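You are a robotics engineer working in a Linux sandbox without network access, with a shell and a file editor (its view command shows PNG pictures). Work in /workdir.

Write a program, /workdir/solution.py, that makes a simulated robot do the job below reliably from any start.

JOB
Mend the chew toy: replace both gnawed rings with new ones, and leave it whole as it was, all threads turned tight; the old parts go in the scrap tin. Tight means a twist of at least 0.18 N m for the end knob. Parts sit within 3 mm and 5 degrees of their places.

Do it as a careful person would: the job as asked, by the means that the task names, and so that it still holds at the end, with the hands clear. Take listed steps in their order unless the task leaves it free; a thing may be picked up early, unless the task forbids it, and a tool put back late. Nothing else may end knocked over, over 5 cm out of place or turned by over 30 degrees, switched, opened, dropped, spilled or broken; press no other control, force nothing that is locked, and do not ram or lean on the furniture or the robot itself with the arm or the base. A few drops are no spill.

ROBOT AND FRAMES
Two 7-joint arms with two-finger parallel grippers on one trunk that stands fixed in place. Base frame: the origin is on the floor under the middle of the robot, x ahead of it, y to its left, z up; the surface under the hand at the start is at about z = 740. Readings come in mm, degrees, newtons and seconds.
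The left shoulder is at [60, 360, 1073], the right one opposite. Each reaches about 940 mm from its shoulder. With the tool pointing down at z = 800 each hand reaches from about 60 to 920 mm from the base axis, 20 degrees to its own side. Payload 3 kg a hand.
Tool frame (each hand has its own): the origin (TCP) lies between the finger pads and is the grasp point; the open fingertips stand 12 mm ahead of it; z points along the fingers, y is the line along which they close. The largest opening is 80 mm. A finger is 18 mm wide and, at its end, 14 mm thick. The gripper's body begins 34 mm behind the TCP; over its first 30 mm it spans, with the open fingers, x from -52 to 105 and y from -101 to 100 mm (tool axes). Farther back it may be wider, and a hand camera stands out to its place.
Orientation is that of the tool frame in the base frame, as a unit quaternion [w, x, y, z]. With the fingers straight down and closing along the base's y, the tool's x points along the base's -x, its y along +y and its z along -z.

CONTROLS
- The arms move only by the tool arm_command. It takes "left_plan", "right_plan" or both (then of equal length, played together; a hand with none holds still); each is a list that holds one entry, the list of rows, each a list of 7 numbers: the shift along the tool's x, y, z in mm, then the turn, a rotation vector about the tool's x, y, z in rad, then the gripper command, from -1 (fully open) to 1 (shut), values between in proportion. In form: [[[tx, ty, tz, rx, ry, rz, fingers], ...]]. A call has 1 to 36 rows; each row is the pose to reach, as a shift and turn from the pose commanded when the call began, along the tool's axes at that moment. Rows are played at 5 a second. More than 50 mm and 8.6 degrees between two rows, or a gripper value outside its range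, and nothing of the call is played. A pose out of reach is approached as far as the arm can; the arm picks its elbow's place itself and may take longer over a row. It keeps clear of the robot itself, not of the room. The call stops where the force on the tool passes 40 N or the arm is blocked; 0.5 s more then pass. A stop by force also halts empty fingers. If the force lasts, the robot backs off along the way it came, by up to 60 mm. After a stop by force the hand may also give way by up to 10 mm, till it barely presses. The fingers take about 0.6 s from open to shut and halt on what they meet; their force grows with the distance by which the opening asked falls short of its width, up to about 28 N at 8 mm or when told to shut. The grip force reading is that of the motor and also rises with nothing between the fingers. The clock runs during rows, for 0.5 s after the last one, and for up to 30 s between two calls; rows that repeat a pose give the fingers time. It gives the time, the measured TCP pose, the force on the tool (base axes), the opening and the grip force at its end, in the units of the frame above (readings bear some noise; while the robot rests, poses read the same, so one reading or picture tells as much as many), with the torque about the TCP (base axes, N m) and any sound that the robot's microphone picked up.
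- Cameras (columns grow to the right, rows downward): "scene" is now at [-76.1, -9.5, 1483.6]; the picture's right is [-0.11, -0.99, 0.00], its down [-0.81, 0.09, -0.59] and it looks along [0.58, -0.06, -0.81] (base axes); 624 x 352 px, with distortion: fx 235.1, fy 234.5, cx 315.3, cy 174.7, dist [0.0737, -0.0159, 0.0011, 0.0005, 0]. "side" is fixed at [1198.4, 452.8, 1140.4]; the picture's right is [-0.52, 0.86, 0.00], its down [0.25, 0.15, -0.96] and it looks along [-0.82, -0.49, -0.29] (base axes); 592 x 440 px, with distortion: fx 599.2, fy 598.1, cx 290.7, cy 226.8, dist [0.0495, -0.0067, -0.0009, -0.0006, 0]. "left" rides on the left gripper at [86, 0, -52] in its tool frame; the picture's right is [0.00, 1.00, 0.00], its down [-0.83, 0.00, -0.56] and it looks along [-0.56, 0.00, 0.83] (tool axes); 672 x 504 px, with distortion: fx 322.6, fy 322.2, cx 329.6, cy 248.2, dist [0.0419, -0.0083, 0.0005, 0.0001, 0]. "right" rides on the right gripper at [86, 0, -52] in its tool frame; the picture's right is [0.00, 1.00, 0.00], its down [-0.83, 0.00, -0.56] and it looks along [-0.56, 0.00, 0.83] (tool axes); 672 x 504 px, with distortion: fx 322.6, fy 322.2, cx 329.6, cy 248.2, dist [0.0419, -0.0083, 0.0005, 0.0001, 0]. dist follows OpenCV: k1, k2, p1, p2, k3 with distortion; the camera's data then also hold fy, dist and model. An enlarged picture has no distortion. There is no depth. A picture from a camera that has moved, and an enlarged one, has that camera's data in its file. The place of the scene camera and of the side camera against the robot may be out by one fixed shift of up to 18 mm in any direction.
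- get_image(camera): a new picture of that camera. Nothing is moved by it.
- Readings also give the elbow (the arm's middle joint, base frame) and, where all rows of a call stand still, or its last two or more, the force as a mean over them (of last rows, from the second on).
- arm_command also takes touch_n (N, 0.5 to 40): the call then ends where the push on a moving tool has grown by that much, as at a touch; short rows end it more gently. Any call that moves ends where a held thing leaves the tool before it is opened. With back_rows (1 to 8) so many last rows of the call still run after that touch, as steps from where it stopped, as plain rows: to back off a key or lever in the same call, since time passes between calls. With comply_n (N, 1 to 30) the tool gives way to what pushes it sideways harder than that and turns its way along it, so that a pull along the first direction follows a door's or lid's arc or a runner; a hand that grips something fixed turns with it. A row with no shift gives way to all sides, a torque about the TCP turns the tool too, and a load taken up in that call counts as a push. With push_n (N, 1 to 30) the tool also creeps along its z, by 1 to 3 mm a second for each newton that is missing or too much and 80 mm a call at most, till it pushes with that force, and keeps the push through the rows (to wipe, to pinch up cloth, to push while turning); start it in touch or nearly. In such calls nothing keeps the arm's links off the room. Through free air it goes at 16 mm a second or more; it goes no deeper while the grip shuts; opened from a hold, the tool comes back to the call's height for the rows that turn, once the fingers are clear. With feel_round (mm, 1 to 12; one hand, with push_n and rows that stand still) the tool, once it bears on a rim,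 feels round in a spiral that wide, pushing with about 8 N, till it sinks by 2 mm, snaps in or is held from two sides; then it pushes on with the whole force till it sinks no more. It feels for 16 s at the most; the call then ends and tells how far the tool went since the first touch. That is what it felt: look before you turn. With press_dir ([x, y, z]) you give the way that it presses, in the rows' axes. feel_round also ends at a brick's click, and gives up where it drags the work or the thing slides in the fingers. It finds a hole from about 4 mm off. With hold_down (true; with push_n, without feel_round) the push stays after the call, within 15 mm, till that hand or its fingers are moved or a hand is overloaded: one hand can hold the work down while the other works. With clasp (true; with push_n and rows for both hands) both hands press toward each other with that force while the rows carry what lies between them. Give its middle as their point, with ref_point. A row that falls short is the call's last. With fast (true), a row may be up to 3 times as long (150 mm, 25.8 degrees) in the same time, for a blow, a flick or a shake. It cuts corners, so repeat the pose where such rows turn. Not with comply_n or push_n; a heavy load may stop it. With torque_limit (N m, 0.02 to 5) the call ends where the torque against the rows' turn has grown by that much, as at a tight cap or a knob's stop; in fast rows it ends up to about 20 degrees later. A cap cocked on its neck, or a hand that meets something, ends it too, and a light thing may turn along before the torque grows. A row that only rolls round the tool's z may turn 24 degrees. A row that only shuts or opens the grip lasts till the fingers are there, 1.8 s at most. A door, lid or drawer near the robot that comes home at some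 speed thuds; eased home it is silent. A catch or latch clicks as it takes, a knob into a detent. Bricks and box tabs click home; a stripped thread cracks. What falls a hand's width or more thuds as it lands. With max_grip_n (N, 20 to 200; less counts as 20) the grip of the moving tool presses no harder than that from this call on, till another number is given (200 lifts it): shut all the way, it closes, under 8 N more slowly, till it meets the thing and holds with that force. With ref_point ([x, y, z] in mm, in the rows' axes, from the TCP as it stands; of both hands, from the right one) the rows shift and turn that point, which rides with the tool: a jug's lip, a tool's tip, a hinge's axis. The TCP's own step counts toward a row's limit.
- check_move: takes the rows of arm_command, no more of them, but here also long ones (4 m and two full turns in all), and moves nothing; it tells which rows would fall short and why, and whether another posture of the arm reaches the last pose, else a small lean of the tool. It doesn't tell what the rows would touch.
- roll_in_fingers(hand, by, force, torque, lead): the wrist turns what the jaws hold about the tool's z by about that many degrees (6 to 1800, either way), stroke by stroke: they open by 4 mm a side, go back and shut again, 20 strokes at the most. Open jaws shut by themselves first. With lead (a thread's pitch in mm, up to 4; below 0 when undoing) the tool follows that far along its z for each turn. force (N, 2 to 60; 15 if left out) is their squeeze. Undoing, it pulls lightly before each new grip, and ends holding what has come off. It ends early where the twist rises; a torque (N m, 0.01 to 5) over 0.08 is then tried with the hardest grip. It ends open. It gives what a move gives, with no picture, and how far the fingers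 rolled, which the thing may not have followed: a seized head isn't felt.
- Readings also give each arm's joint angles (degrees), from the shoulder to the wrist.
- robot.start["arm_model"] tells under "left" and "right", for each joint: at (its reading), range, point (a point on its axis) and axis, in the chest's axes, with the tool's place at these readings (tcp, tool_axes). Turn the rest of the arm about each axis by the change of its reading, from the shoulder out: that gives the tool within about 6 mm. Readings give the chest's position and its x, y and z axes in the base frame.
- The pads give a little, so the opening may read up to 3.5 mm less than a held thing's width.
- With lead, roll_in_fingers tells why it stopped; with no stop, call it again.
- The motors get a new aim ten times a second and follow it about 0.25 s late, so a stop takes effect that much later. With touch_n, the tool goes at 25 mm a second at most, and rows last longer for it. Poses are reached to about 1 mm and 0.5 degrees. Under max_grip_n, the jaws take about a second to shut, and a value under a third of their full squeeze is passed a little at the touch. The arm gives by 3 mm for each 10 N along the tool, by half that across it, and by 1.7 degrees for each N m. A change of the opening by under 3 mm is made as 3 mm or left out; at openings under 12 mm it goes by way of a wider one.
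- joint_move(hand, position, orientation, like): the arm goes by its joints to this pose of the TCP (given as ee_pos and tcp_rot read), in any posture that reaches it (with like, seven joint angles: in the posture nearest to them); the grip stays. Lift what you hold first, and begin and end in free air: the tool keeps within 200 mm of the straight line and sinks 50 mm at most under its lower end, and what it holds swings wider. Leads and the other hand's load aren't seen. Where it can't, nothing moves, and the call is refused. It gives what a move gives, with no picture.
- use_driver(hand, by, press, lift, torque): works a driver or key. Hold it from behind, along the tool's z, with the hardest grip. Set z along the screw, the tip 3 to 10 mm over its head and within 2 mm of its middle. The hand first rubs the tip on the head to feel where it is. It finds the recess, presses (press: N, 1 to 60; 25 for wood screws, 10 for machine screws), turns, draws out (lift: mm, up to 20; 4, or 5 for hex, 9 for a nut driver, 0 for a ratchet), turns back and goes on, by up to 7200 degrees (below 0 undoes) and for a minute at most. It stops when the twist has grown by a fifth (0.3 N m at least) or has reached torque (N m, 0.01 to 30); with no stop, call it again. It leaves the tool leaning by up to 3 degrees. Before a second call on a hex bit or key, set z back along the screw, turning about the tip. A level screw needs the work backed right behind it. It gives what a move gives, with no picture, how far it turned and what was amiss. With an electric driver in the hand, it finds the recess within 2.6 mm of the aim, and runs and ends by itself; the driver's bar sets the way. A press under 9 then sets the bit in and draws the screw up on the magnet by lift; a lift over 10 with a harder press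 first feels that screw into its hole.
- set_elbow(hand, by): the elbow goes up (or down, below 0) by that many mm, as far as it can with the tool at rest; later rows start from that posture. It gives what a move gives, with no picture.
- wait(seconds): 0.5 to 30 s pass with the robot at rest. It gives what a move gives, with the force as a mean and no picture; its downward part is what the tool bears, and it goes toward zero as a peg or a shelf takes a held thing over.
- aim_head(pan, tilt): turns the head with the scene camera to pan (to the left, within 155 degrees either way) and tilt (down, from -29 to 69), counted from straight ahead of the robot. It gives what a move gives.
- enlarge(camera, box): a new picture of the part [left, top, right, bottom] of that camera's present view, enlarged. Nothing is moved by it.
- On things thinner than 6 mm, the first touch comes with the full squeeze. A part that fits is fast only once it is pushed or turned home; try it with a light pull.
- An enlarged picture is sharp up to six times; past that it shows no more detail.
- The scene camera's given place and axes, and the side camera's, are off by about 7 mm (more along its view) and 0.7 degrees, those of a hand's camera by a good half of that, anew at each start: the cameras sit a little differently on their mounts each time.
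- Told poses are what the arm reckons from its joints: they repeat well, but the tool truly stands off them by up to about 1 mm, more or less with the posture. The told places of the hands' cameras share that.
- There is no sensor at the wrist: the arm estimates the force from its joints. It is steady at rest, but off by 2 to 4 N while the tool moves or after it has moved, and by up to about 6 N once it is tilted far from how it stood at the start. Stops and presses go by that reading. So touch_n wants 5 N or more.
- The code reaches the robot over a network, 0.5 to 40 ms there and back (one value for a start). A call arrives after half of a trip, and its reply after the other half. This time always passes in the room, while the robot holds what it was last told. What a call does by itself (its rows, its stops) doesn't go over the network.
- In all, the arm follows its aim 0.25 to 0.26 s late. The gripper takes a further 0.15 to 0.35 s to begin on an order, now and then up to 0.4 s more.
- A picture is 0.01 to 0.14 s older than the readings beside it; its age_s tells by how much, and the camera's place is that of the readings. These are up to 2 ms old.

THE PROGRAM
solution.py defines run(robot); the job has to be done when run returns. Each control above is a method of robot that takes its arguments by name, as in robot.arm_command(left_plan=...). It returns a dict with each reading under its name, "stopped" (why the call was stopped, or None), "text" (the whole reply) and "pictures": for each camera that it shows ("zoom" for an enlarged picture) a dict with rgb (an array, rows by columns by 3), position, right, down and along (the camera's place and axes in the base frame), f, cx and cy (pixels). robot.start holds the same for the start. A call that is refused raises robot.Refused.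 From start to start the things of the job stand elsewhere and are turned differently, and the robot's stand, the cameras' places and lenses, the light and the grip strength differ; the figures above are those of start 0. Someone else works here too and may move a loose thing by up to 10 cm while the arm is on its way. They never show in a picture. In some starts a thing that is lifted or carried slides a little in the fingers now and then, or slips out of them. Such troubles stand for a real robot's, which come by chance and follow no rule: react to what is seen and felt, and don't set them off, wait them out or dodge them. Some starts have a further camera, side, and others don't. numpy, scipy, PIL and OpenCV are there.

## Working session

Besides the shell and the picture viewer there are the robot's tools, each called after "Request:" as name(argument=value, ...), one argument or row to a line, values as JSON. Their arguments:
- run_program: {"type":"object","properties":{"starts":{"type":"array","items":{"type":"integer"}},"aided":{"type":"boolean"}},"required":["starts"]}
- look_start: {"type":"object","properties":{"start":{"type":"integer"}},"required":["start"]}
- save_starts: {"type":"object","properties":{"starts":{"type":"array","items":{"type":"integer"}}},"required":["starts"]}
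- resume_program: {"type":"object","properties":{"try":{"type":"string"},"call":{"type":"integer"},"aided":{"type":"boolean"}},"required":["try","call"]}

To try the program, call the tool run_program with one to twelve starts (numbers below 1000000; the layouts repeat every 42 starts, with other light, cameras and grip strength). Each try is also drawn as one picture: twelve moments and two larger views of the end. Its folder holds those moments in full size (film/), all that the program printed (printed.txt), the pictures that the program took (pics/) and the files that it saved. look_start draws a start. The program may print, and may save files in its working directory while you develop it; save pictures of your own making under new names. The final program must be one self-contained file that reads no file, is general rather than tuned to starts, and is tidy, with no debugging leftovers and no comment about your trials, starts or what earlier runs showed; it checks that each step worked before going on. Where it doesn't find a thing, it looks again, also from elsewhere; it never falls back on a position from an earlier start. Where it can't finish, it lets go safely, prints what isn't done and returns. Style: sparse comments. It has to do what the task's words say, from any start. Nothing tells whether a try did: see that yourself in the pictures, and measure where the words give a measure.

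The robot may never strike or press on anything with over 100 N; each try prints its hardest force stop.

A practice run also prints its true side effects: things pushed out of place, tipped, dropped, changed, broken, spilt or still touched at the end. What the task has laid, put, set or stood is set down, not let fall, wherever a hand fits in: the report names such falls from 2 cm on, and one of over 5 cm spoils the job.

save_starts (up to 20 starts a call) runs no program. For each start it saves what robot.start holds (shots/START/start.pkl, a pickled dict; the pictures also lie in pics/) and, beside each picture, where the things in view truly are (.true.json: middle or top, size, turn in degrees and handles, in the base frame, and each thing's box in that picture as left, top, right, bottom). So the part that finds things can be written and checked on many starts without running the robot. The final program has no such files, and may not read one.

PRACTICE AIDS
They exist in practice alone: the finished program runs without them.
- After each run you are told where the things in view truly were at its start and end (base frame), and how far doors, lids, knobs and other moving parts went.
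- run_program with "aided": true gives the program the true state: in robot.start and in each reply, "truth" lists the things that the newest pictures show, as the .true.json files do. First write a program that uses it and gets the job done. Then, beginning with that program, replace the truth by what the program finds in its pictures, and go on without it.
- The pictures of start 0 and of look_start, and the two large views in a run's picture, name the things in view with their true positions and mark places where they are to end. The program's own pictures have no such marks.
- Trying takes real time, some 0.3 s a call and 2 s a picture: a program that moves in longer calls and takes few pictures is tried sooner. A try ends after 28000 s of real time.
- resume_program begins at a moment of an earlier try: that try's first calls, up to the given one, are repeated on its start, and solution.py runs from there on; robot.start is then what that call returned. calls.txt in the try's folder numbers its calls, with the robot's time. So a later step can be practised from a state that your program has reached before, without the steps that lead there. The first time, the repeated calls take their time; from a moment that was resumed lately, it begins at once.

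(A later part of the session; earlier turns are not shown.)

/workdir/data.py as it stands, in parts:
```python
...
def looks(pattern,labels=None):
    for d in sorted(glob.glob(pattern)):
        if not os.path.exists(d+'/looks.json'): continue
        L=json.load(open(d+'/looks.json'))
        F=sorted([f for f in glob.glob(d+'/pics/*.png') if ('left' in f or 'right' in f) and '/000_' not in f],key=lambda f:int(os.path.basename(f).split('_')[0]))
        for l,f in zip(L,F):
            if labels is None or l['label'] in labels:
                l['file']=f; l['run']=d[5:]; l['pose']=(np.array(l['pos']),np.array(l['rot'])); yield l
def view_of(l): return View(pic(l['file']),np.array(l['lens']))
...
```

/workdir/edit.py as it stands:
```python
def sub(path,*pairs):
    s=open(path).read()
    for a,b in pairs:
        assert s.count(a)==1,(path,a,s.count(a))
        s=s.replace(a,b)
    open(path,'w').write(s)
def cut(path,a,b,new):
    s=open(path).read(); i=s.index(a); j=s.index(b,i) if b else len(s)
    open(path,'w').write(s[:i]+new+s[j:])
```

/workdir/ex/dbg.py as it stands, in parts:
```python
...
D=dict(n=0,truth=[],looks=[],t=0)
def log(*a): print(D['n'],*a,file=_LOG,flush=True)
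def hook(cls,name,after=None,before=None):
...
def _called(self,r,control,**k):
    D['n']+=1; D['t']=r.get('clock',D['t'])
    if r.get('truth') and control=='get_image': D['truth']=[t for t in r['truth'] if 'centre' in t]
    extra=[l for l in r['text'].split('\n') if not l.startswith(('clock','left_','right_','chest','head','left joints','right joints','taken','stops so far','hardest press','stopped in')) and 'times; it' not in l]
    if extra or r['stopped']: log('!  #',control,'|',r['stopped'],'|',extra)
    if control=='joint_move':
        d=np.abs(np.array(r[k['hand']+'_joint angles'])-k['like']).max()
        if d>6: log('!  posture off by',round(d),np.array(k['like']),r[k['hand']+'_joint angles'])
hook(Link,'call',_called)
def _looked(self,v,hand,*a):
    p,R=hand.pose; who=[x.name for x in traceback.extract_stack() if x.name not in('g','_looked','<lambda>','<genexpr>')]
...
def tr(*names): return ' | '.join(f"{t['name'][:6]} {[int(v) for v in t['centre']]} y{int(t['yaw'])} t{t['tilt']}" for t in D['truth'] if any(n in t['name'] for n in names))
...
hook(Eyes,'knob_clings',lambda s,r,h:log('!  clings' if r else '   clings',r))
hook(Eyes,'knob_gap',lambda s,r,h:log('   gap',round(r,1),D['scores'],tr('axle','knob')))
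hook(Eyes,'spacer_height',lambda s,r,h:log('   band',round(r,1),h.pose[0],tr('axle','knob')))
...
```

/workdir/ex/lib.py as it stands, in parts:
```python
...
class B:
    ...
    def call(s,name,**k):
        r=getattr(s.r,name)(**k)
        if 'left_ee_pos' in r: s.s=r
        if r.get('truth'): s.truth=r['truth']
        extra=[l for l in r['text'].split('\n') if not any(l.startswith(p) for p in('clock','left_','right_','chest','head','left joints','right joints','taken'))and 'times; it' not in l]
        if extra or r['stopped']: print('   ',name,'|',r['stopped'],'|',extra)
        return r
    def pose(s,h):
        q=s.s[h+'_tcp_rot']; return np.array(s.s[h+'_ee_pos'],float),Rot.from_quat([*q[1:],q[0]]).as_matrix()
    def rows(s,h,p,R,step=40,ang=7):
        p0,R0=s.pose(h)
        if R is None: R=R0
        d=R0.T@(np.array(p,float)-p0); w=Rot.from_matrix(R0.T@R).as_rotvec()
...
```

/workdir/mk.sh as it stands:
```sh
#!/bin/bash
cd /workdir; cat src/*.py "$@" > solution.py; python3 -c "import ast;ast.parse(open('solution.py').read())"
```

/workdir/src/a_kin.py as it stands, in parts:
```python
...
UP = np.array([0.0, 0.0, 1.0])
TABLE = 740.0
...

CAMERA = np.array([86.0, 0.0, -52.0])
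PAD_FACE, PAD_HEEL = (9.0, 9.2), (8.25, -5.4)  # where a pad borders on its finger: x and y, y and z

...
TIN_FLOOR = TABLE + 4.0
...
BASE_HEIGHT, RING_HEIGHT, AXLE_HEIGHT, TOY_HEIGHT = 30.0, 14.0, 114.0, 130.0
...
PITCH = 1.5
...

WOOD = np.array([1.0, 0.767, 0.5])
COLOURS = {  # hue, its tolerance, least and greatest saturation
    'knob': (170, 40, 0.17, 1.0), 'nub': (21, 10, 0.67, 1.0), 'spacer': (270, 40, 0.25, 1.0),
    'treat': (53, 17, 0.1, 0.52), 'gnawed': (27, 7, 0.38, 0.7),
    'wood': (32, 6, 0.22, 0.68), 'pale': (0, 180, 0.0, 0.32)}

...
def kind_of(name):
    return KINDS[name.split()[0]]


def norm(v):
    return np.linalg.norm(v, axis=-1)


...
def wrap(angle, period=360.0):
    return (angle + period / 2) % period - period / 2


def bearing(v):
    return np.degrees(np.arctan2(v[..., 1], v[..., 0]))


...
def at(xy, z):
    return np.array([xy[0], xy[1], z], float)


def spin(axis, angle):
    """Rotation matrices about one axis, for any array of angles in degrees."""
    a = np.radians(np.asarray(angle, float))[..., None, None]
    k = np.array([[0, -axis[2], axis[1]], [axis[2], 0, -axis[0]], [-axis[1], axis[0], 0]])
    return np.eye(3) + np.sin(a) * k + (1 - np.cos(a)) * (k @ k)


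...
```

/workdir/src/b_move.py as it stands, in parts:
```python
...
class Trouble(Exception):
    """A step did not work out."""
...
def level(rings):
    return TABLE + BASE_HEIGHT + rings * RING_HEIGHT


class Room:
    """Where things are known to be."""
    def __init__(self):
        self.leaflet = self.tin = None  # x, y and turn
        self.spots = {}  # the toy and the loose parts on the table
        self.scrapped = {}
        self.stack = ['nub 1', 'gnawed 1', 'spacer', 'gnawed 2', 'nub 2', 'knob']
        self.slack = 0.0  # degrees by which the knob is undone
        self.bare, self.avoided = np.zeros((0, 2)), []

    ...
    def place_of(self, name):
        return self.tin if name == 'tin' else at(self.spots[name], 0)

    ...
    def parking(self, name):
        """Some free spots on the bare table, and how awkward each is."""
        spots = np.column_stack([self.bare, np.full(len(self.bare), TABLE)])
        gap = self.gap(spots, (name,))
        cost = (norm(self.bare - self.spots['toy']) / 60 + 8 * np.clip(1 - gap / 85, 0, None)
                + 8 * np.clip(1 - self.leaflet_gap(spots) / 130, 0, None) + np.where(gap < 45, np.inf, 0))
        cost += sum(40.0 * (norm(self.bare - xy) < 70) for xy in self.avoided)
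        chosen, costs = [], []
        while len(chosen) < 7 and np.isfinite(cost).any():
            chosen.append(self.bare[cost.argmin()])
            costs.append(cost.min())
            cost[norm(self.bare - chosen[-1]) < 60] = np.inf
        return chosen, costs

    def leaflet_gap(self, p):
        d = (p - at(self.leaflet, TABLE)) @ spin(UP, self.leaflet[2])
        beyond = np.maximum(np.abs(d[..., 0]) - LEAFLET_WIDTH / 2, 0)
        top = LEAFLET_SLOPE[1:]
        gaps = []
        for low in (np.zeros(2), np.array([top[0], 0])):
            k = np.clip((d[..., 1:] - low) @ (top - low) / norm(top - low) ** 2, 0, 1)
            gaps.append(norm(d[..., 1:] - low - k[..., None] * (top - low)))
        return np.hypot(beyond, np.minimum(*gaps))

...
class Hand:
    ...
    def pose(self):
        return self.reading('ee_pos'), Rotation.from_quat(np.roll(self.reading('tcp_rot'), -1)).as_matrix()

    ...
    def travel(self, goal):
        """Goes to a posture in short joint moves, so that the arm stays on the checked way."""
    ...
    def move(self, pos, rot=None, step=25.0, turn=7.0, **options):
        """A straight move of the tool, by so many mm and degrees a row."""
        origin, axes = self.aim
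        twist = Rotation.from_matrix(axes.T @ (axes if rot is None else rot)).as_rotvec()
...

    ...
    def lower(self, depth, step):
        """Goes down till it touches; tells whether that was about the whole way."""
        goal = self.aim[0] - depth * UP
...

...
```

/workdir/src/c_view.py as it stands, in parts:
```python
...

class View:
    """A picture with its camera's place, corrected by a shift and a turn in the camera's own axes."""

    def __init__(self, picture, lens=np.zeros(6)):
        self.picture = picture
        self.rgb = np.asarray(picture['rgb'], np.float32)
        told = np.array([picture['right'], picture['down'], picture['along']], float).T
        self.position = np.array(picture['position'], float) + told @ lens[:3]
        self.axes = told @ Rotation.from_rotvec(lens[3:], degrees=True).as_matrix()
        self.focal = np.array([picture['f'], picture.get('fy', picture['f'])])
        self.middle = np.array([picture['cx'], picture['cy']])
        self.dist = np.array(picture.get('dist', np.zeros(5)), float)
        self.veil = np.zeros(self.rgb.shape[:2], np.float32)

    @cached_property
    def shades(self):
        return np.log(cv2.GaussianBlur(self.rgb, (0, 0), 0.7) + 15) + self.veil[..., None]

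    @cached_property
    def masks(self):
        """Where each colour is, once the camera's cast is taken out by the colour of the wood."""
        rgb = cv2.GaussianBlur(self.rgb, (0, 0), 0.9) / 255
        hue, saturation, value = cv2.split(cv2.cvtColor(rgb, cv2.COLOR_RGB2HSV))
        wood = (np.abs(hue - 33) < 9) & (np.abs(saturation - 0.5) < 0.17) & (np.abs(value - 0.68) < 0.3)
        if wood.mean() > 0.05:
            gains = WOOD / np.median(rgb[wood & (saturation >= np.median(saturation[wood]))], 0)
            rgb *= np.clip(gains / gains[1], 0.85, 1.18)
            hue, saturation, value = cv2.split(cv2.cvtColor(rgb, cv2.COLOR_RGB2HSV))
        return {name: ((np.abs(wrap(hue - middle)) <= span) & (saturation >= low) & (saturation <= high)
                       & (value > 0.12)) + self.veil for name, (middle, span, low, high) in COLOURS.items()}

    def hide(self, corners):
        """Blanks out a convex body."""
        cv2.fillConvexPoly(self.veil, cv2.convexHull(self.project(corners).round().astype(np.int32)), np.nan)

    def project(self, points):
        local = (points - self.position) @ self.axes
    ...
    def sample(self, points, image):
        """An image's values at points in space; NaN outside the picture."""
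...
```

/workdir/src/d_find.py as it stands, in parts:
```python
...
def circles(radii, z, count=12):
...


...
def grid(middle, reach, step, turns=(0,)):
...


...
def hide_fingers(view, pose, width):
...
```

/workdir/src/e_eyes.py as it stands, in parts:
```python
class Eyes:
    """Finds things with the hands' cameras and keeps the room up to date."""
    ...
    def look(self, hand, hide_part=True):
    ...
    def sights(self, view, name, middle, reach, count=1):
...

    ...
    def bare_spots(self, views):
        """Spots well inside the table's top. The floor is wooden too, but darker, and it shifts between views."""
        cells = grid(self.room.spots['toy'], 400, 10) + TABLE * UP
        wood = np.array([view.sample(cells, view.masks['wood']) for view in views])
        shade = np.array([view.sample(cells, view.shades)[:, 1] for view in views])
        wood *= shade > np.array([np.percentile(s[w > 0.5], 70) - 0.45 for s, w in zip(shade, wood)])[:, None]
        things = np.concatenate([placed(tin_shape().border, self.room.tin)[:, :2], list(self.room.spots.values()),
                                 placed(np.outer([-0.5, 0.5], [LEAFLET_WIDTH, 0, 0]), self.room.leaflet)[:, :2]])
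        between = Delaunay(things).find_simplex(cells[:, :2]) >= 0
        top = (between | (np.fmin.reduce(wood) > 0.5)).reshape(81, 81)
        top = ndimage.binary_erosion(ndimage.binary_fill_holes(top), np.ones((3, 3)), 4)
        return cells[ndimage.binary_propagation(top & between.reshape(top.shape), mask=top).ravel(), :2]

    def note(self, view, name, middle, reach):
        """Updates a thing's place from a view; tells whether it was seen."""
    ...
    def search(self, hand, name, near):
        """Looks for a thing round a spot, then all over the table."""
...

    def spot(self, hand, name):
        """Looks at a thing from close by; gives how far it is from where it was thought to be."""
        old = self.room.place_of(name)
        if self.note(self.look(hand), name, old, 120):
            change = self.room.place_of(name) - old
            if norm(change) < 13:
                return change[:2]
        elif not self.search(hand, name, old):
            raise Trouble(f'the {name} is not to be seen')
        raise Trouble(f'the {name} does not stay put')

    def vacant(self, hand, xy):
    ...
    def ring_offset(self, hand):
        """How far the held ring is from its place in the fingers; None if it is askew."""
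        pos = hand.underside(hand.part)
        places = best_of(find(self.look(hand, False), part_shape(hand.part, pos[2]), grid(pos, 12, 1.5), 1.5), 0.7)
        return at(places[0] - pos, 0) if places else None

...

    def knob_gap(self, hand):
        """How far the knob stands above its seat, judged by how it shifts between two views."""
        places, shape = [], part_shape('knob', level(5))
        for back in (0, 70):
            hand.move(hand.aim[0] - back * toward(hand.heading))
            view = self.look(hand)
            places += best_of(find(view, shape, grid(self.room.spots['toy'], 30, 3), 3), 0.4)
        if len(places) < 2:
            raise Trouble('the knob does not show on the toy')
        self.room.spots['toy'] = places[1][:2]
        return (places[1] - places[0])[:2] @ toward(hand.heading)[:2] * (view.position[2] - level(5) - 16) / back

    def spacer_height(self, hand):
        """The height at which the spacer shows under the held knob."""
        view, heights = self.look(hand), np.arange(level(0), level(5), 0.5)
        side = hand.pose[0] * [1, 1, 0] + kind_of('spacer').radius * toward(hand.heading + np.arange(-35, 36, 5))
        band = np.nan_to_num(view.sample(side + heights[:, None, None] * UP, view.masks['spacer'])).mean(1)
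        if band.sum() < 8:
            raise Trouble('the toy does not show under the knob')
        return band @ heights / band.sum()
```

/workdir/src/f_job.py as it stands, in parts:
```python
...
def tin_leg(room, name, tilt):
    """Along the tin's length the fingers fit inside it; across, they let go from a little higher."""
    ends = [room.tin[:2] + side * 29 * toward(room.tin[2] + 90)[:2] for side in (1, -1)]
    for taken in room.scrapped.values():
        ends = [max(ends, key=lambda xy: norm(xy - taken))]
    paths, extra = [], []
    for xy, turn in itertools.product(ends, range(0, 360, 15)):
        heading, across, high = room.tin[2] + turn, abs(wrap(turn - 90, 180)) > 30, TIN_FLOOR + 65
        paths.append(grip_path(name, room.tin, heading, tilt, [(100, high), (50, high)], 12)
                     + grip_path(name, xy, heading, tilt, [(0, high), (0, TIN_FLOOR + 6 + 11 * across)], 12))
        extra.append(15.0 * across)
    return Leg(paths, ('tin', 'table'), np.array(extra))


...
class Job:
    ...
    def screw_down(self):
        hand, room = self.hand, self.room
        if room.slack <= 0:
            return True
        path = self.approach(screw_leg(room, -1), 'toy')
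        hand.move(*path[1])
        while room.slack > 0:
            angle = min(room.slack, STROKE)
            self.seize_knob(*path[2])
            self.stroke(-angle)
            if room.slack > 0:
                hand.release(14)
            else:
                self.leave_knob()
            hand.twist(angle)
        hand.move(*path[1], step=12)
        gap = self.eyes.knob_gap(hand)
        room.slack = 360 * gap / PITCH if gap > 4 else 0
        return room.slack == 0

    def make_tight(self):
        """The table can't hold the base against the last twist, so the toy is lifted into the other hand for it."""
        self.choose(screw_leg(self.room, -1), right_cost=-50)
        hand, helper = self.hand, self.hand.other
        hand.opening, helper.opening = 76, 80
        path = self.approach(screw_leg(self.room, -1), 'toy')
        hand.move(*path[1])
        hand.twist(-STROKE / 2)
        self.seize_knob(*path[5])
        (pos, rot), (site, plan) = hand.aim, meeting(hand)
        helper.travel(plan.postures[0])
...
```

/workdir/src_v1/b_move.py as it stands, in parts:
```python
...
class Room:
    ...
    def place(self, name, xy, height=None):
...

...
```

View /workdir/v/a.jpg

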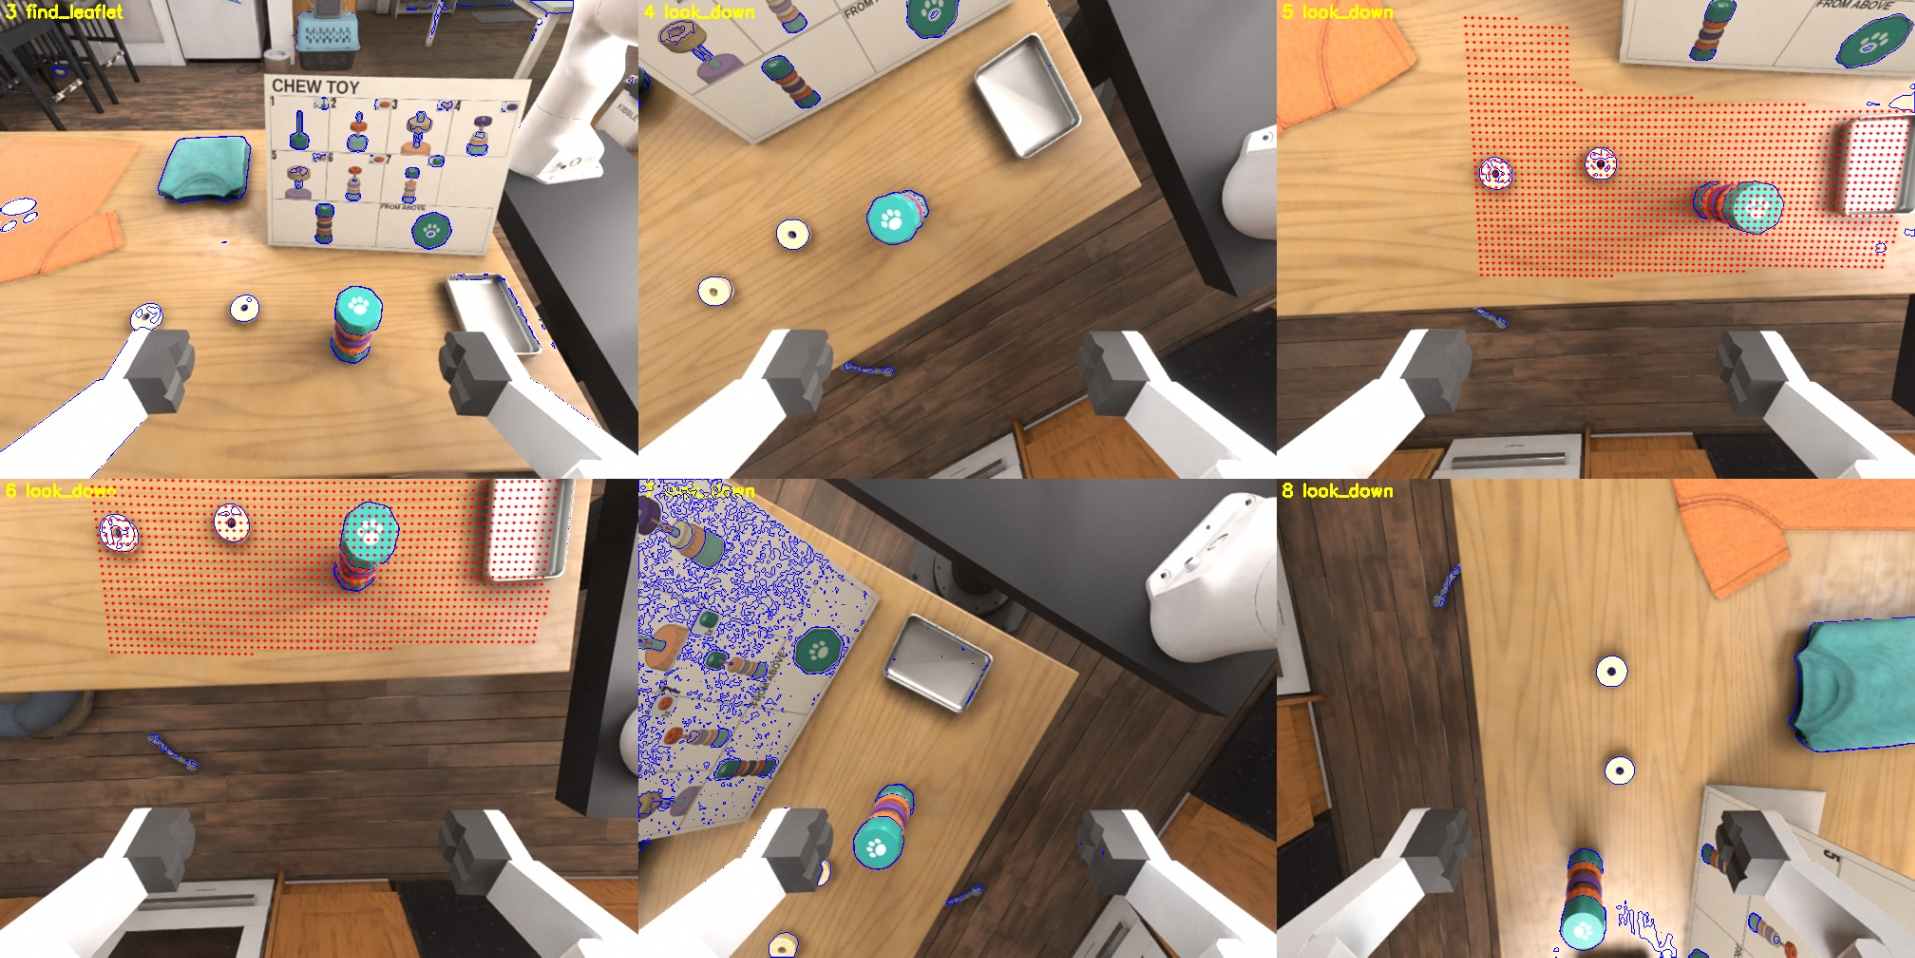

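```bash
cd /workdir && python3 - <<'E'
from edit import *
cut('src/c_view.py','    @cached_property\n    def masks','    def hide(','''    @cached_property
    def masks(self):
        """Where each colour may be. The wood tells the camera's cast; a channel at its limit may truly be higher."""
        rgb = cv2.GaussianBlur(self.rgb, (0, 0), 0.9) / 255
        excess = np.where(rgb > 0.96, OVEREXPOSED, 1).astype(np.float32)
        hue, saturation, value = hsv(rgb)
        wood = (np.abs(hue - 33) < 9) & (np.abs(saturation - 0.5) < 0.17) & (np.abs(value - 0.68) < 0.3)
        if wood.mean() > 0.05:
            gains = WOOD / np.median(rgb[wood & (saturation >= np.median(saturation[wood]))], 0)
            rgb *= np.clip(gains / gains[1], 0.85, 1.18)
        hue, saturation, value = np.stack([hsv(rgb), hsv(rgb * excess)], 1)
        return {name: ((np.abs(hue - middle) <= span) & (saturation >= low) & (saturation <= high)
                       & (value > 0.12)).any(0) + self.veil for name, (middle, span, low, high) in COLOURS.items()}

''')
sub('src/c_view.py',('class View:','''def hsv(rgb):
    return cv2.split(cv2.cvtColor(rgb, cv2.COLOR_RGB2HSV))


class View:'''))
sub('src/a_kin.py',("WOOD = np.array([1.0, 0.767, 0.5])\n","WOOD, OVEREXPOSED = np.array([1.0, 0.767, 0.5]), np.array([1.4, 1.28, 1.0])\n"),("'pale': (0, 180,","'pale': (180, 180,"))
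sub('src/e_eyes.py',
('''        old = self.room.place_of(name)
        if self.note(self.look(hand), name, old, 120):
            change = self.room.place_of(name) - old
            if norm(change) < 13:
                return change[:2]
        elif not self.search(hand, name, old):
            raise Trouble(f'the {name} is not to be seen')
        raise Trouble(f'the {name} does not stay put')
''','''        old, posture = self.room.place_of(name), hand.joints
        seen = self.note(self.look(hand), name, old, 120)
        if not seen and not self.search(hand, name, old):
            raise Trouble(f'the {name} is not to be seen')
        change = self.room.place_of(name) - old
        if norm(change) > 13:
            raise Trouble(f'the {name} does not stay put')
        if not seen:
            hand.travel(posture)
        return change[:2]
'''),
('''        top = ndimage.binary_erosion(ndimage.binary_fill_holes(top), np.ones((3, 3)), 4)
        return cells[ndimage.binary_propagation(top & between.reshape(top.shape), mask=top).ravel(), :2]
''','''        inside = 10 * ndimage.distance_transform_edt(np.pad(ndimage.binary_fill_holes(top), 1))[1:-1, 1:-1]
        safe = ndimage.binary_propagation(between.reshape(top.shape), mask=inside > 45) & (inside > 45)
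        return np.column_stack([cells[safe.ravel(), :2], inside[safe]])
'''),
('''"""Spots well inside the table's top. The floor is wooden too, but darker, and it shifts between views."""''',
 '''"""Spots on the table's top, and how far inside they lie. The floor is wooden too, but darker."""'''),
)
sub('src/b_move.py',("np.zeros((0, 2)), []","np.zeros((0, 3)), []"))
cut('src/b_move.py','        spots = np.column_stack([self.bare','    def leaflet_gap','''        xy, inside, spots = self.bare[:, :2], self.bare[:, 2], self.bare * [1, 1, 0] + TABLE * UP
        gap = self.gap(spots, (name,))
        cost = norm(xy - self.spots['toy']) / 60 + np.where(gap < 45, np.inf, 0)
        cost += 8 * np.clip([1 - gap / 85, 1 - self.leaflet_gap(spots) / 130, 1 - inside / 120], 0, None).sum(0)
        cost += sum(40.0 * (norm(xy - spot) < 70) for spot in self.avoided)
        chosen, costs = [], []
        while len(chosen) < 7 and np.isfinite(cost).any():
            chosen.append(xy[cost.argmin()])
            costs.append(cost.min())
            cost[norm(xy - chosen[-1]) < 60] = np.inf
        return chosen, costs

''')
sub('src/f_job.py',("abs(wrap(turn - 90, 180)) > 30, TIN_FLOOR + 65","abs(wrap(turn - 90, 180)) > 30, TIN_FLOOR + 45"),("[(100, high), (50, high)], 12)","[(100, high + 20), (50, high)], 12)"))
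E
cat > t_close.py <<'E'
"""replays the close looks of runs: score and error against the truth"""
exec(open('data.py').read())
import collections
NAMES={'end kn':'knob','nub ri':'nub','spacer':'spacer','new tr':'treat','gnawed':'gnawed'}
E_=Eyes(None,Room()); R=collections.defaultdict(list)
for l in looks(sys.argv[1]):
    if l['label'] not in('spot','park','tops_axle','look_down','recover'): continue
    v=view_of(l); hide_fingers(v,l['pose'],l['width'])
    if l['part']:
        k=kind_of(l['part']); v.hide(l['pose'][0]+spin(UP,bearing(l['pose'][1][:,0]))@k.hold+np.concatenate([circles([k.radius+3],z) for z in(0,k.height)]))
    E_.room.stack=l['stack']
    for t in l['truth']:
        c=np.array(t['centre'],float); name=NAMES.get(t['name'][:6])
        if 'axle' in t['name'] and l['label']!='tops_axle' and l['label']!='recover': name='toy'; top=at(c,level(len(l['stack'])))
        elif name and c[2]<756.5 and (name!='gnawed' or c[2]<749): top=c+7*UP
        else: continue
        if np.isnan(v.sample(top+circles([0,15,30],0),v.shades)).any(): continue
        S=E_.sights(v,name,c+[1.1,0.7,0],120,3)
        good=[s for s in S if norm(s.place[:2]-c[:2])<6]
        others=[s.score for s in S if all(norm(s.place[:2]-np.array(u['centre'][:2]))>6 for u in l['truth'] if u['name'][:6]==t['name'][:6])]
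        key=(name if name!='toy' else 'toy/'+l['stack'][-1].split()[0],'far' if l['label']=='look_down' else 'near')
        sc=good[0].score if good else 0; err=norm(good[0].place[:2]-c[:2]) if good else np.nan
        R[key].append((sc,err,max(others,default=0)))
        if sc<0.8 or max(others,default=0)>0.6: print(l['run'],l['n'],l['label'],key,f'{sc:.2f} {err:.1f}',np.round(others,2),os.path.basename(l['file']))
for k,a in sorted(R.items()):
    a=np.array(a); print(k,len(a),'score',np.percentile(a[:,0],[0,10,50]),'err',np.nanpercentile(a[:,1],[50,90,100]),'false',a[:,2].max().round(2))
E
time python3 t_close.py 'runs/031*'
```

```text
031_start5 213 park ('toy/gnawed', 'near') 0.00 nan [0.62] 246_left.png
031_start5 271 spot ('toy/treat', 'near') 0.00 nan [] 308_left.png
031_start5 406 look_down ('toy/nub', 'far') 0.79 1.7 [] 450_left.png
('knob', 'far') 1 score [1. 1. 1.] err [0.99 0.99 0.99] false 0.0
('knob', 'near') 8 score [1. 1. 1.] err [1.14 2.48 2.6 ] false 0.32
('nub', 'far') 6 score [0.97 0.98 0.99] err [1.69 2.23 2.27] false 0.0
('nub', 'near') 12 score [0.95 0.97 0.98] err [1.35 3.45 3.78] false 0.33
('spacer', 'far') 4 score [1. 1. 1.] err [0.96 1.25 1.25] false 0.0
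('spacer', 'near') 2 score [1. 1. 1.] err [0.66 0.87 0.92] false 0.0
('toy/gnawed', 'far') 2 score [1. 1. 1.] err [1.07 1.26 1.31] false 0.0
('toy/gnawed', 'near') 3 score [0.  0.2 1. ] err [0.55 0.62 0.64] false 0.62
('toy/knob', 'far') 5 score [0.99 0.99 1.  ] err [1.12 3.16 3.77] false 0.0
('toy/knob', 'near') 1 score [1. 1. 1.] err [0.99 0.99 0.99] false 0.0
('toy/nub', 'far') 22 score [0.79 1.   1.  ] err [0.9  1.74 3.36] false 0.0
('toy/nub', 'near') 10 score [1. 1. 1.] err [1.24 1.41 1.56] false 0.0
('toy/spacer', 'near') 1 score [1. 1. 1.] err [0.45 0.45 0.45] false 0.0
('toy/treat', 'near') 1 score [0. 0. 0.] err [nan nan nan] false 0.0
('treat', 'far') 9 score [0.99 1.   1.  ] err [1.22 3.24 4.22] false 0.0
('treat', 'near') 7 score [0.99 1.   1.  ] err [0.41 1.96 2.71] false 0.23
numpy/lib/_nanfunctions_impl.py:1406: RuntimeWarning: All-NaN slice encountered
  return _nanquantile_unchecked(

real	0m6.062s
user	0m5.677s
sys	0m0.589s
```

```bash
cd /workdir && ./mk.sh ex/dbg.py && cat > an.sh <<'E'
#!/bin/bash
# anomalies of runs
for d in "$@"; do echo "--- $d: $(cat $d/printed.txt | tail -3 | cut -c1-200) [$(grep -c . $d/calls.txt) calls]"; grep '!' $d/log.txt | cut -c1-${W:-170} | head -${N:-14}; done
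E
chmod +x an.sh
```

```text
(no output)
```

Request:
run_program(
  starts=[5,4,7],
  aided=true,
)

```text
start 5: the program ran to its end; ended at 638 s after 493 calls; force stops 0; side effects: none; picture: runs/032_start5/film.png
truly, at the start (base frame, mm): chew toy axle middle [544.0, 116.0, 797.0], turned -170.0 degrees; nub ring middle [544.0, 116.0, 777.0], turned -170.0 degrees; new treat ring middle [717.0, 61.0, 747.0], turned -61.0 degrees; spacer ring middle [544.0, 116.0, 805.0], turned -170.0 degrees; new treat ring middle [873.0, 77.0, 747.0], turned 33.0 degrees; nub ring middle [544.0, 116.0, 833.0], turned -170.0 degrees; end knob middle [544.0, 116.0, 855.0], turned -170.0 degrees; gnawed ring middle [544.0, 116.0, 791.0], turned -170.0 degrees; gnawed ring middle [544.0, 116.0, 819.0], turned -170.0 degrees; scrap top [316.0, 66.0, 744.0], turned -177.0 degrees; leaflet middle [477.0, -162.0, 873.0], turned 177.0 degrees; scrap tin middle [316.0, 66.0, 751.0], turned -177.0 degrees
truly, at the end (base frame, mm): chew toy axle middle [541.0, 115.0, 797.0], turned -153.0 degrees; nub ring middle [542.0, 116.0, 777.0], turned -153.0 degrees; new treat ring middle [541.0, 115.0, 791.0], turned -28.0 degrees; spacer ring middle [541.0, 115.0, 805.0], turned 27.0 degrees; new treat ring middle [541.0, 116.0, 819.0], turned 122.0 degrees; nub ring middle [542.0, 115.0, 833.0], turned -103.0 degrees; end knob middle [541.0, 115.0, 855.0], turned -32.0 degrees; gnawed ring middle [319.0, 95.0, 751.0], turned 6.0 degrees; gnawed ring middle [318.0, 36.0, 751.0], turned 173.0 degrees; scrap top [316.0, 66.0, 744.0], turned -177.0 degrees
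The chew toy is mended.

start 4: the program ran to its end; ended at 574 s after 438 calls; force stops 0; side effects: none; picture: runs/032_start4/film.png
truly, at the start (base frame, mm): chew toy axle middle [549.0, -120.0, 797.0], turned -124.0 degrees; nub ring middle [549.0, -120.0, 777.0], turned -124.0 degrees; new treat ring middle [661.0, -172.0, 747.0], turned 7.0 degrees; spacer ring middle [549.0, -120.0, 805.0], turned -124.0 degrees; new treat ring middle [723.0, -37.0, 747.0], turned -137.0 degrees; nub ring middle [549.0, -120.0, 833.0], turned -124.0 degrees; end knob middle [549.0, -120.0, 855.0], turned -124.0 degrees; gnawed ring middle [549.0, -120.0, 791.0], turned -124.0 degrees; gnawed ring middle [549.0, -120.0, 819.0], turned -124.0 degrees; scrap top [321.0, -79.0, 744.0], turned 179.0 degrees; leaflet middle [483.0, -402.0, 873.0], turned -175.0 degrees; scrap tin middle [321.0, -79.0, 751.0], turned 179.0 degrees
truly, at the end (base frame, mm): chew toy axle middle [550.0, -121.0, 797.0], turned -116.0 degrees; nub ring middle [550.0, -121.0, 777.0], turned -115.0 degrees; new treat ring middle [550.0, -121.0, 791.0], turned -10.0 degrees; spacer ring middle [550.0, -121.0, 805.0], turned 42.0 degrees; new treat ring middle [550.0, -121.0, 819.0], turned -105.0 degrees; nub ring middle [550.0, -121.0, 833.0], turned -94.0 degrees; end knob middle [550.0, -121.0, 855.0], turned 91.0 degrees; gnawed ring middle [321.0, -47.0, 751.0], turned -79.0 degrees; gnawed ring middle [320.0, -108.0, 751.0], turned -142.0 degrees; scrap top [321.0, -79.0, 744.0], turned 179.0 degrees; leaflet middle [483.0, -402.0, 873.0], turned -175.0 degrees
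The chew toy is mended.

start 7: the program ran to its end; ended at 580 s after 454 calls; force stops 0; side effects: none; picture: runs/032_start7/film.png
truly, at the start (base frame, mm): chew toy axle middle [775.0, 242.0, 797.0], turned 174.0 degrees; nub ring middle [775.0, 242.0, 777.0], turned 174.0 degrees; new treat ring middle [641.0, 69.0, 747.0], turned 99.0 degrees; spacer ring middle [775.0, 242.0, 805.0], turned 174.0 degrees; new treat ring middle [672.0, 167.0, 747.0], turned 35.0 degrees; nub ring middle [775.0, 242.0, 833.0], turned 174.0 degrees; end knob middle [775.0, 242.0, 855.0], turned 174.0 degrees; gnawed ring middle [775.0, 242.0, 791.0], turned 174.0 degrees; gnawed ring middle [775.0, 242.0, 819.0], turned 174.0 degrees; scrap top [503.0, 110.0, 744.0], turned -26.0 degrees; leaflet middle [515.0, -158.0, 873.0], turned 177.0 degrees; scrap tin middle [503.0, 110.0, 751.0], turned -26.0 degrees
truly, at the end (base frame, mm): chew toy axle middle [773.0, 237.0, 797.0], turned -170.0 degrees; nub ring middle [772.0, 237.0, 777.0], turned -170.0 degrees; new treat ring middle [772.0, 237.0, 819.0], turned 96.0 degrees; spacer ring middle [772.0, 237.0, 805.0], turned -140.0 degrees; new treat ring middle [772.0, 237.0, 791.0], turned 42.0 degrees; nub ring middle [772.0, 237.0, 833.0], turned 176.0 degrees; end knob middle [773.0, 237.0, 855.0], turned -144.0 degrees; gnawed ring middle [517.0, 140.0, 751.0], turned -174.0 degrees; gnawed ring middle [492.0, 86.0, 751.0], turned -174.0 degrees; scrap top [503.0, 110.0, 744.0], turned -26.0 degrees
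The chew toy is mended.
```

```bash
cd /workdir && ./an.sh runs/032*; sed -n '/bring knob axle/,$p' runs/032_start5/log.txt | cut -c1-150; grep -h "gap\|held" runs/032_start[47]/log.txt | cut -c1-150
```

```text
--- runs/032_start4: The chew toy is mended. [438 calls]
136 !  # arm_command | stopped in row 3 (left hand): the held thing left the tool; the commanded pose is now the measured one | []
136 !! TROUBLE in bring : the part left the fingers < bring park set_down move play check_load
404 !  posture off by 8 [  -5.9    3.5   33.1  137.    -2.9   40.2 -162.6] [2.3, 3.3, 25.0, 137.0, -2.3, 40.0, -163.1]
--- runs/032_start5: The chew toy is mended. [493 calls]
7 !  posture off by 7 [-16.    5.5   4.7 118.2  70.1  90.   54.8] [-8.9, 5.3, -2.7, 118.1, 70.4, 90.4, 54.8]
454 !  # arm_command | stopped in row 7 (right hand): the held thing left the tool; the commanded pose is now the measured one | []
454 !! TROUBLE in make_tight : the part left the fingers < make_tight move play check_load
--- runs/032_start7: The chew toy is mended. [454 calls]
6 !  posture off by 8 [-15.2   5.4   3.9 118.2  70.2  90.1  54.8] [-7.9, 5.5, -3.7, 117.9, 70.4, 90.7, 54.9]
314 == bring knob axle t 399.0
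318    note knob True 1.00 [717.2 166.6   0. ] end kn [717, 167, 755] y82 t0
318       at left [717.3 166.7 806.9] heading -140 clear [69.8]
324    note toy True 1.00 [539.  115.3   0. ] chew t [539, 117, 797] y-156 t0
324       at left [568.8 150.2 907. ] heading -132 clear [145.3]
334       twist -266.0 T 0.0 F [-2.  -0.4 15.4] p [540.4 114.4 865.6] aim [538.4 114.9 857.1]
336    band 809.8 [539.  115.2 865.9] chew t [539, 116, 797] y-159 t0 | end kn [539, 116, 864] y-180 t0
338    band 815.5 [539.4 115.9 872.1] chew t [540, 116, 803] y-159 t0 | end kn [540, 116, 870] y-180 t0
341    clings False
343 == screw_down t 433.3 [539.3 115.6 907. ] 71.0
345    note toy True 1.00 [539.5 115.4   0. ] chew t [539, 116, 797] y-159 t0
345       at left [561.2 153.7 907. ] heading -120 clear [162.6]
352       twist -266.0 T -0.1 F [-3.4 -1.4 15. ] p [540.6 114.9 863.7] aim [539.4 115.6 856.5]
362       twist -266.0 T -0.11 F [-4.4  1.6 18.6] p [539.7 114.6 862.6] aim [539.  115.9 854.5]
374       twist -266.0 T -0.02 F [-3.3 -1.2 17.6] p [540.2 114.9 861.9] aim [538.9 116.1 853.9]
384       twist -266.0 T -0.14 F [-2.8  1.4 18.4] p [539.8 114.3 860.6] aim [539.1 116.  852.9]
396       twist -266.0 T -0.06 F [ 0.5  1.3 17.6] p [540.1 115.2 859.9] aim [539.  116.4 851.4]
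408       twist -266.0 T -0.12 F [-5.1  2.4 18.9] p [539.2 114.8 859. ] aim [539.1 116.4 850.8]
418       twist -266.0 T 0.05 F [-2.2  0.  16.2] p [539.9 115.2 857.7] aim [539.3 116.  849.7]
428       twist -176.0 T 0.09 F [-0.8 -1.3 15.4] p [539.9 114.5 857. ] aim [539.  116.1 848.8]
431    clings False
437    gap 2.1 0.81 chew t [539, 116, 797] y149 t0 | end kn [539, 116, 855] y-89 t0
437 == make_tight t 554.8 [574.3 175.3 907.6] 70.6
445    note toy True 1.00 0.40 0.00 [540.2 115.6   0. ] chew t [539, 116, 797] y149 t0
445       at right [502.5  88.  906.3] heading 36 clear [161.8]
454 !  # arm_command | stopped in row 7 (right hand): the held thing left the tool; the commanded pose is now the measured one | []
454 !! TROUBLE in make_tight : the part left the fingers < make_tight move play check_load
454 == back_off t 582.9 [540.  116.  909.7] 35.9
455 == bring knob axle t 584.4
455 == screw_down t 584.4 [540.  116.2 909.8] 75.6
455 == make_tight t 584.4 [540.  116.2 909.8] 75.6
462    note toy True 1.00 0.41 0.00 [541.4 115.3   0. ] chew t [541, 115, 797] y153 t0
462       at right [503.4  89.7 907.7] heading 36 clear [162.6]
476       twist -0.9 T 0.43 F [ 1.6  0.1 -4.3] p [541.4 115.3 908.9] aim [541.4 115.3 909. ]
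477       twist -0.9 T 0.93 F [ 1.6 -0.9 -4.2] p [541.3 115.2 908.9] aim [541.4 115.3 909. ]
487    clings False
491    note toy True 1.00 [541.3 115.2   0. ] chew t [541, 115, 797] y-153 t0
491 == withdraw t 633.5 [541.1 115.6 905.9] 69.5
136 !  # arm_command | stopped in row 3 (left hand): the held thing left the tool; the commanded pose is now the measured one | []
204    held [-0.4  0.2  0. ] 0.89 [589.5 -86.6 867.9] new tr [589, -86, 875] y-3 t0 | new tr [723, -37, 747] y-137 t0
224    held [ 0.5 -0.3  0. ] 0.91 [512.9 -76.6 868.2] spacer [513, -76, 875] y50 t0
243    held [-1.2  0.3  0. ] 0.88 [ 596.2 -146.4  868.6] new tr [548, -118, 791] y-2 t0 | new tr [596, -146, 875] y-97 t0
263    held [0.3 0.7 0. ] 0.88 [557.5 -65.2 866.8] nub ri [549, -119, 777] y-107 t0 | nub ri [558, -64, 874] y-85 t0
398    gap 1.2 0.89 chew t [549, -120, 797] y-169 t0 | end kn [549, -120, 855] y37 t0
215    held [0.5 0.7 0. ] 0.79 [741.6 201.  868.2] new tr [641, 69, 747] y99 t0 | new tr [741, 200, 875] y45 t0
235    held [0.6 1.1 0. ] 0.89 [757.2 191.8 867.9] spacer [757, 191, 874] y-138 t1
254    held [0.8 1.7 0. ] 0.72 [747.2 193.9 868.5] new tr [747, 193, 875] y99 t0 | new tr [774, 240, 791] y44 t0
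275    held [0.2 1.  0. ] 0.88 [755.3 189.4 868.3] nub ri [774, 239, 777] y-168 t0 | nub ri [755, 189, 875] y-180 t0
415    gap 3.5 0.89 chew t [773, 238, 797] y137 t0 | end kn [773, 238, 855] y162 t0
```

View /workdir/runs/032_start5/film.png

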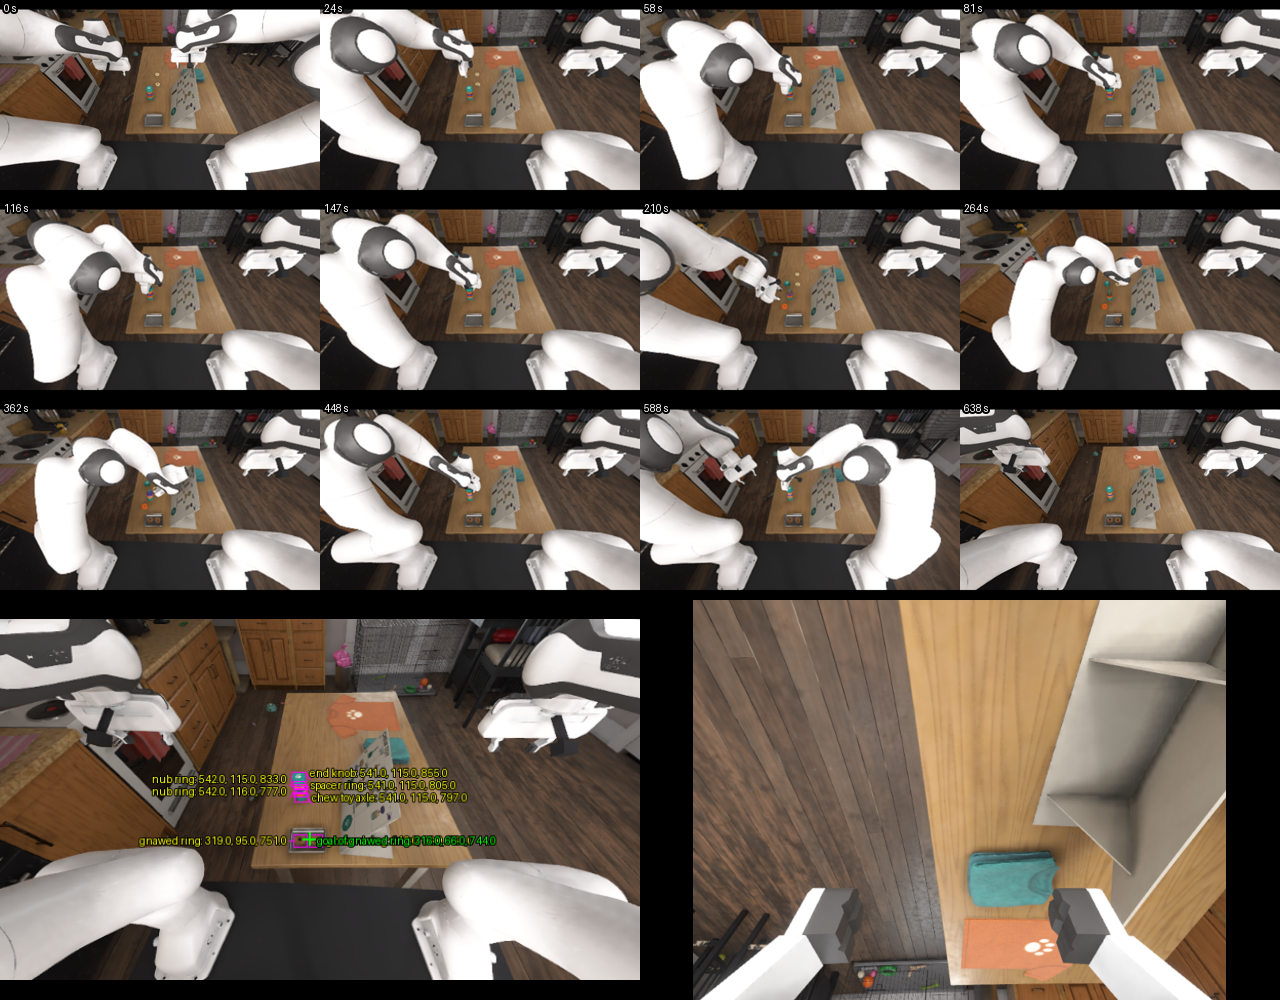

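```bash
cd /workdir && python3 - <<'E'
from edit import *
cut('src/e_eyes.py','    def knob_gap(','    def spacer_height','')
sub('src/e_eyes.py',("grid(pos, 12, 1.5), 1.5), 0.7)","grid(pos, 12, 1.5), 1.5), 0.5)"))
sub('src/f_job.py',('''        hand.move(*path[1], step=12)
        gap = self.eyes.knob_gap(hand)
        room.slack = 360 * gap / PITCH if gap > 4 else 0
        return room.slack == 0
''','''        hand.move(*path[1], step=12)
        gap = self.knob_gap()
        room.slack = 360 * gap / PITCH if gap > 2 else 0
        return room.slack == 0

    def knob_gap(self):
        """How far the knob stands above its seat, as felt with the fingertips."""
        hand, above, seat = self.hand, self.hand.aim, TABLE + TOY_HEIGHT + FINGERTIP
        hand.opening = 16
        hand.move(at(above[0], seat + 13), step=2)
        hand.lower(22, step=2)
        gap = hand.pose[0][2] - seat
        hand.move(*above, step=12)
        return gap
'''))
sub('src/a_kin.py',("CAMERA = np.array([86.0, 0.0, -52.0])\n","CAMERA, FINGERTIP = np.array([86.0, 0.0, -52.0]), 12.0\n"))
sub('ex/dbg.py',("hook(Eyes,'knob_gap',lambda s,r,h:log('   gap',round(r,1),D['scores'],tr('axle','knob')))","hook(Job,'knob_gap',lambda s,r:log('   gap' if abs(r)<1.2 else '!  gap',round(r,1),tr('axle','knob')))"),
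("""    if r.get('truth') and control=='get_image': D['truth']=[t for t in r['truth'] if 'centre' in t]
""","""    if r.get('truth'):
        D['truth']=[t for t in r['truth'] if 'centre' in t]
        for h in D.get('hands',()):
            old=D.get(h.name); D[h.name]=None
            if h.part and h.holding:
                p,R=h.pose; t=min(D['truth'],key=lambda t:norm(t['centre']-p)+1000*(h.part.split()[0] not in t['name']))
                now=np.append((t['centre']-p)@spin(UP,h.heading),t.get('tilt',0)); D[h.name]=now
                if old is not None and (norm((now-old)[:3])>2.6 or abs(now-old)[3]>3 and 'gnawed' not in h.part): log('!  slide',h.part,control,old,now)
"""),
("    if extra or r['stopped']: log(","    if (extra or r['stopped']) and not any(x.name=='knob_gap' for x in traceback.extract_stack()): log("),
("if d>6:","if d>12:"),
("hook(Link,'call',_called)","hook(Link,'call',_called)\nhook(Job,'__init__',lambda s,r,robot:D.update(hands=s.hands))"))
E
./mk.sh ex/dbg.py
```

```text
(no output)
```

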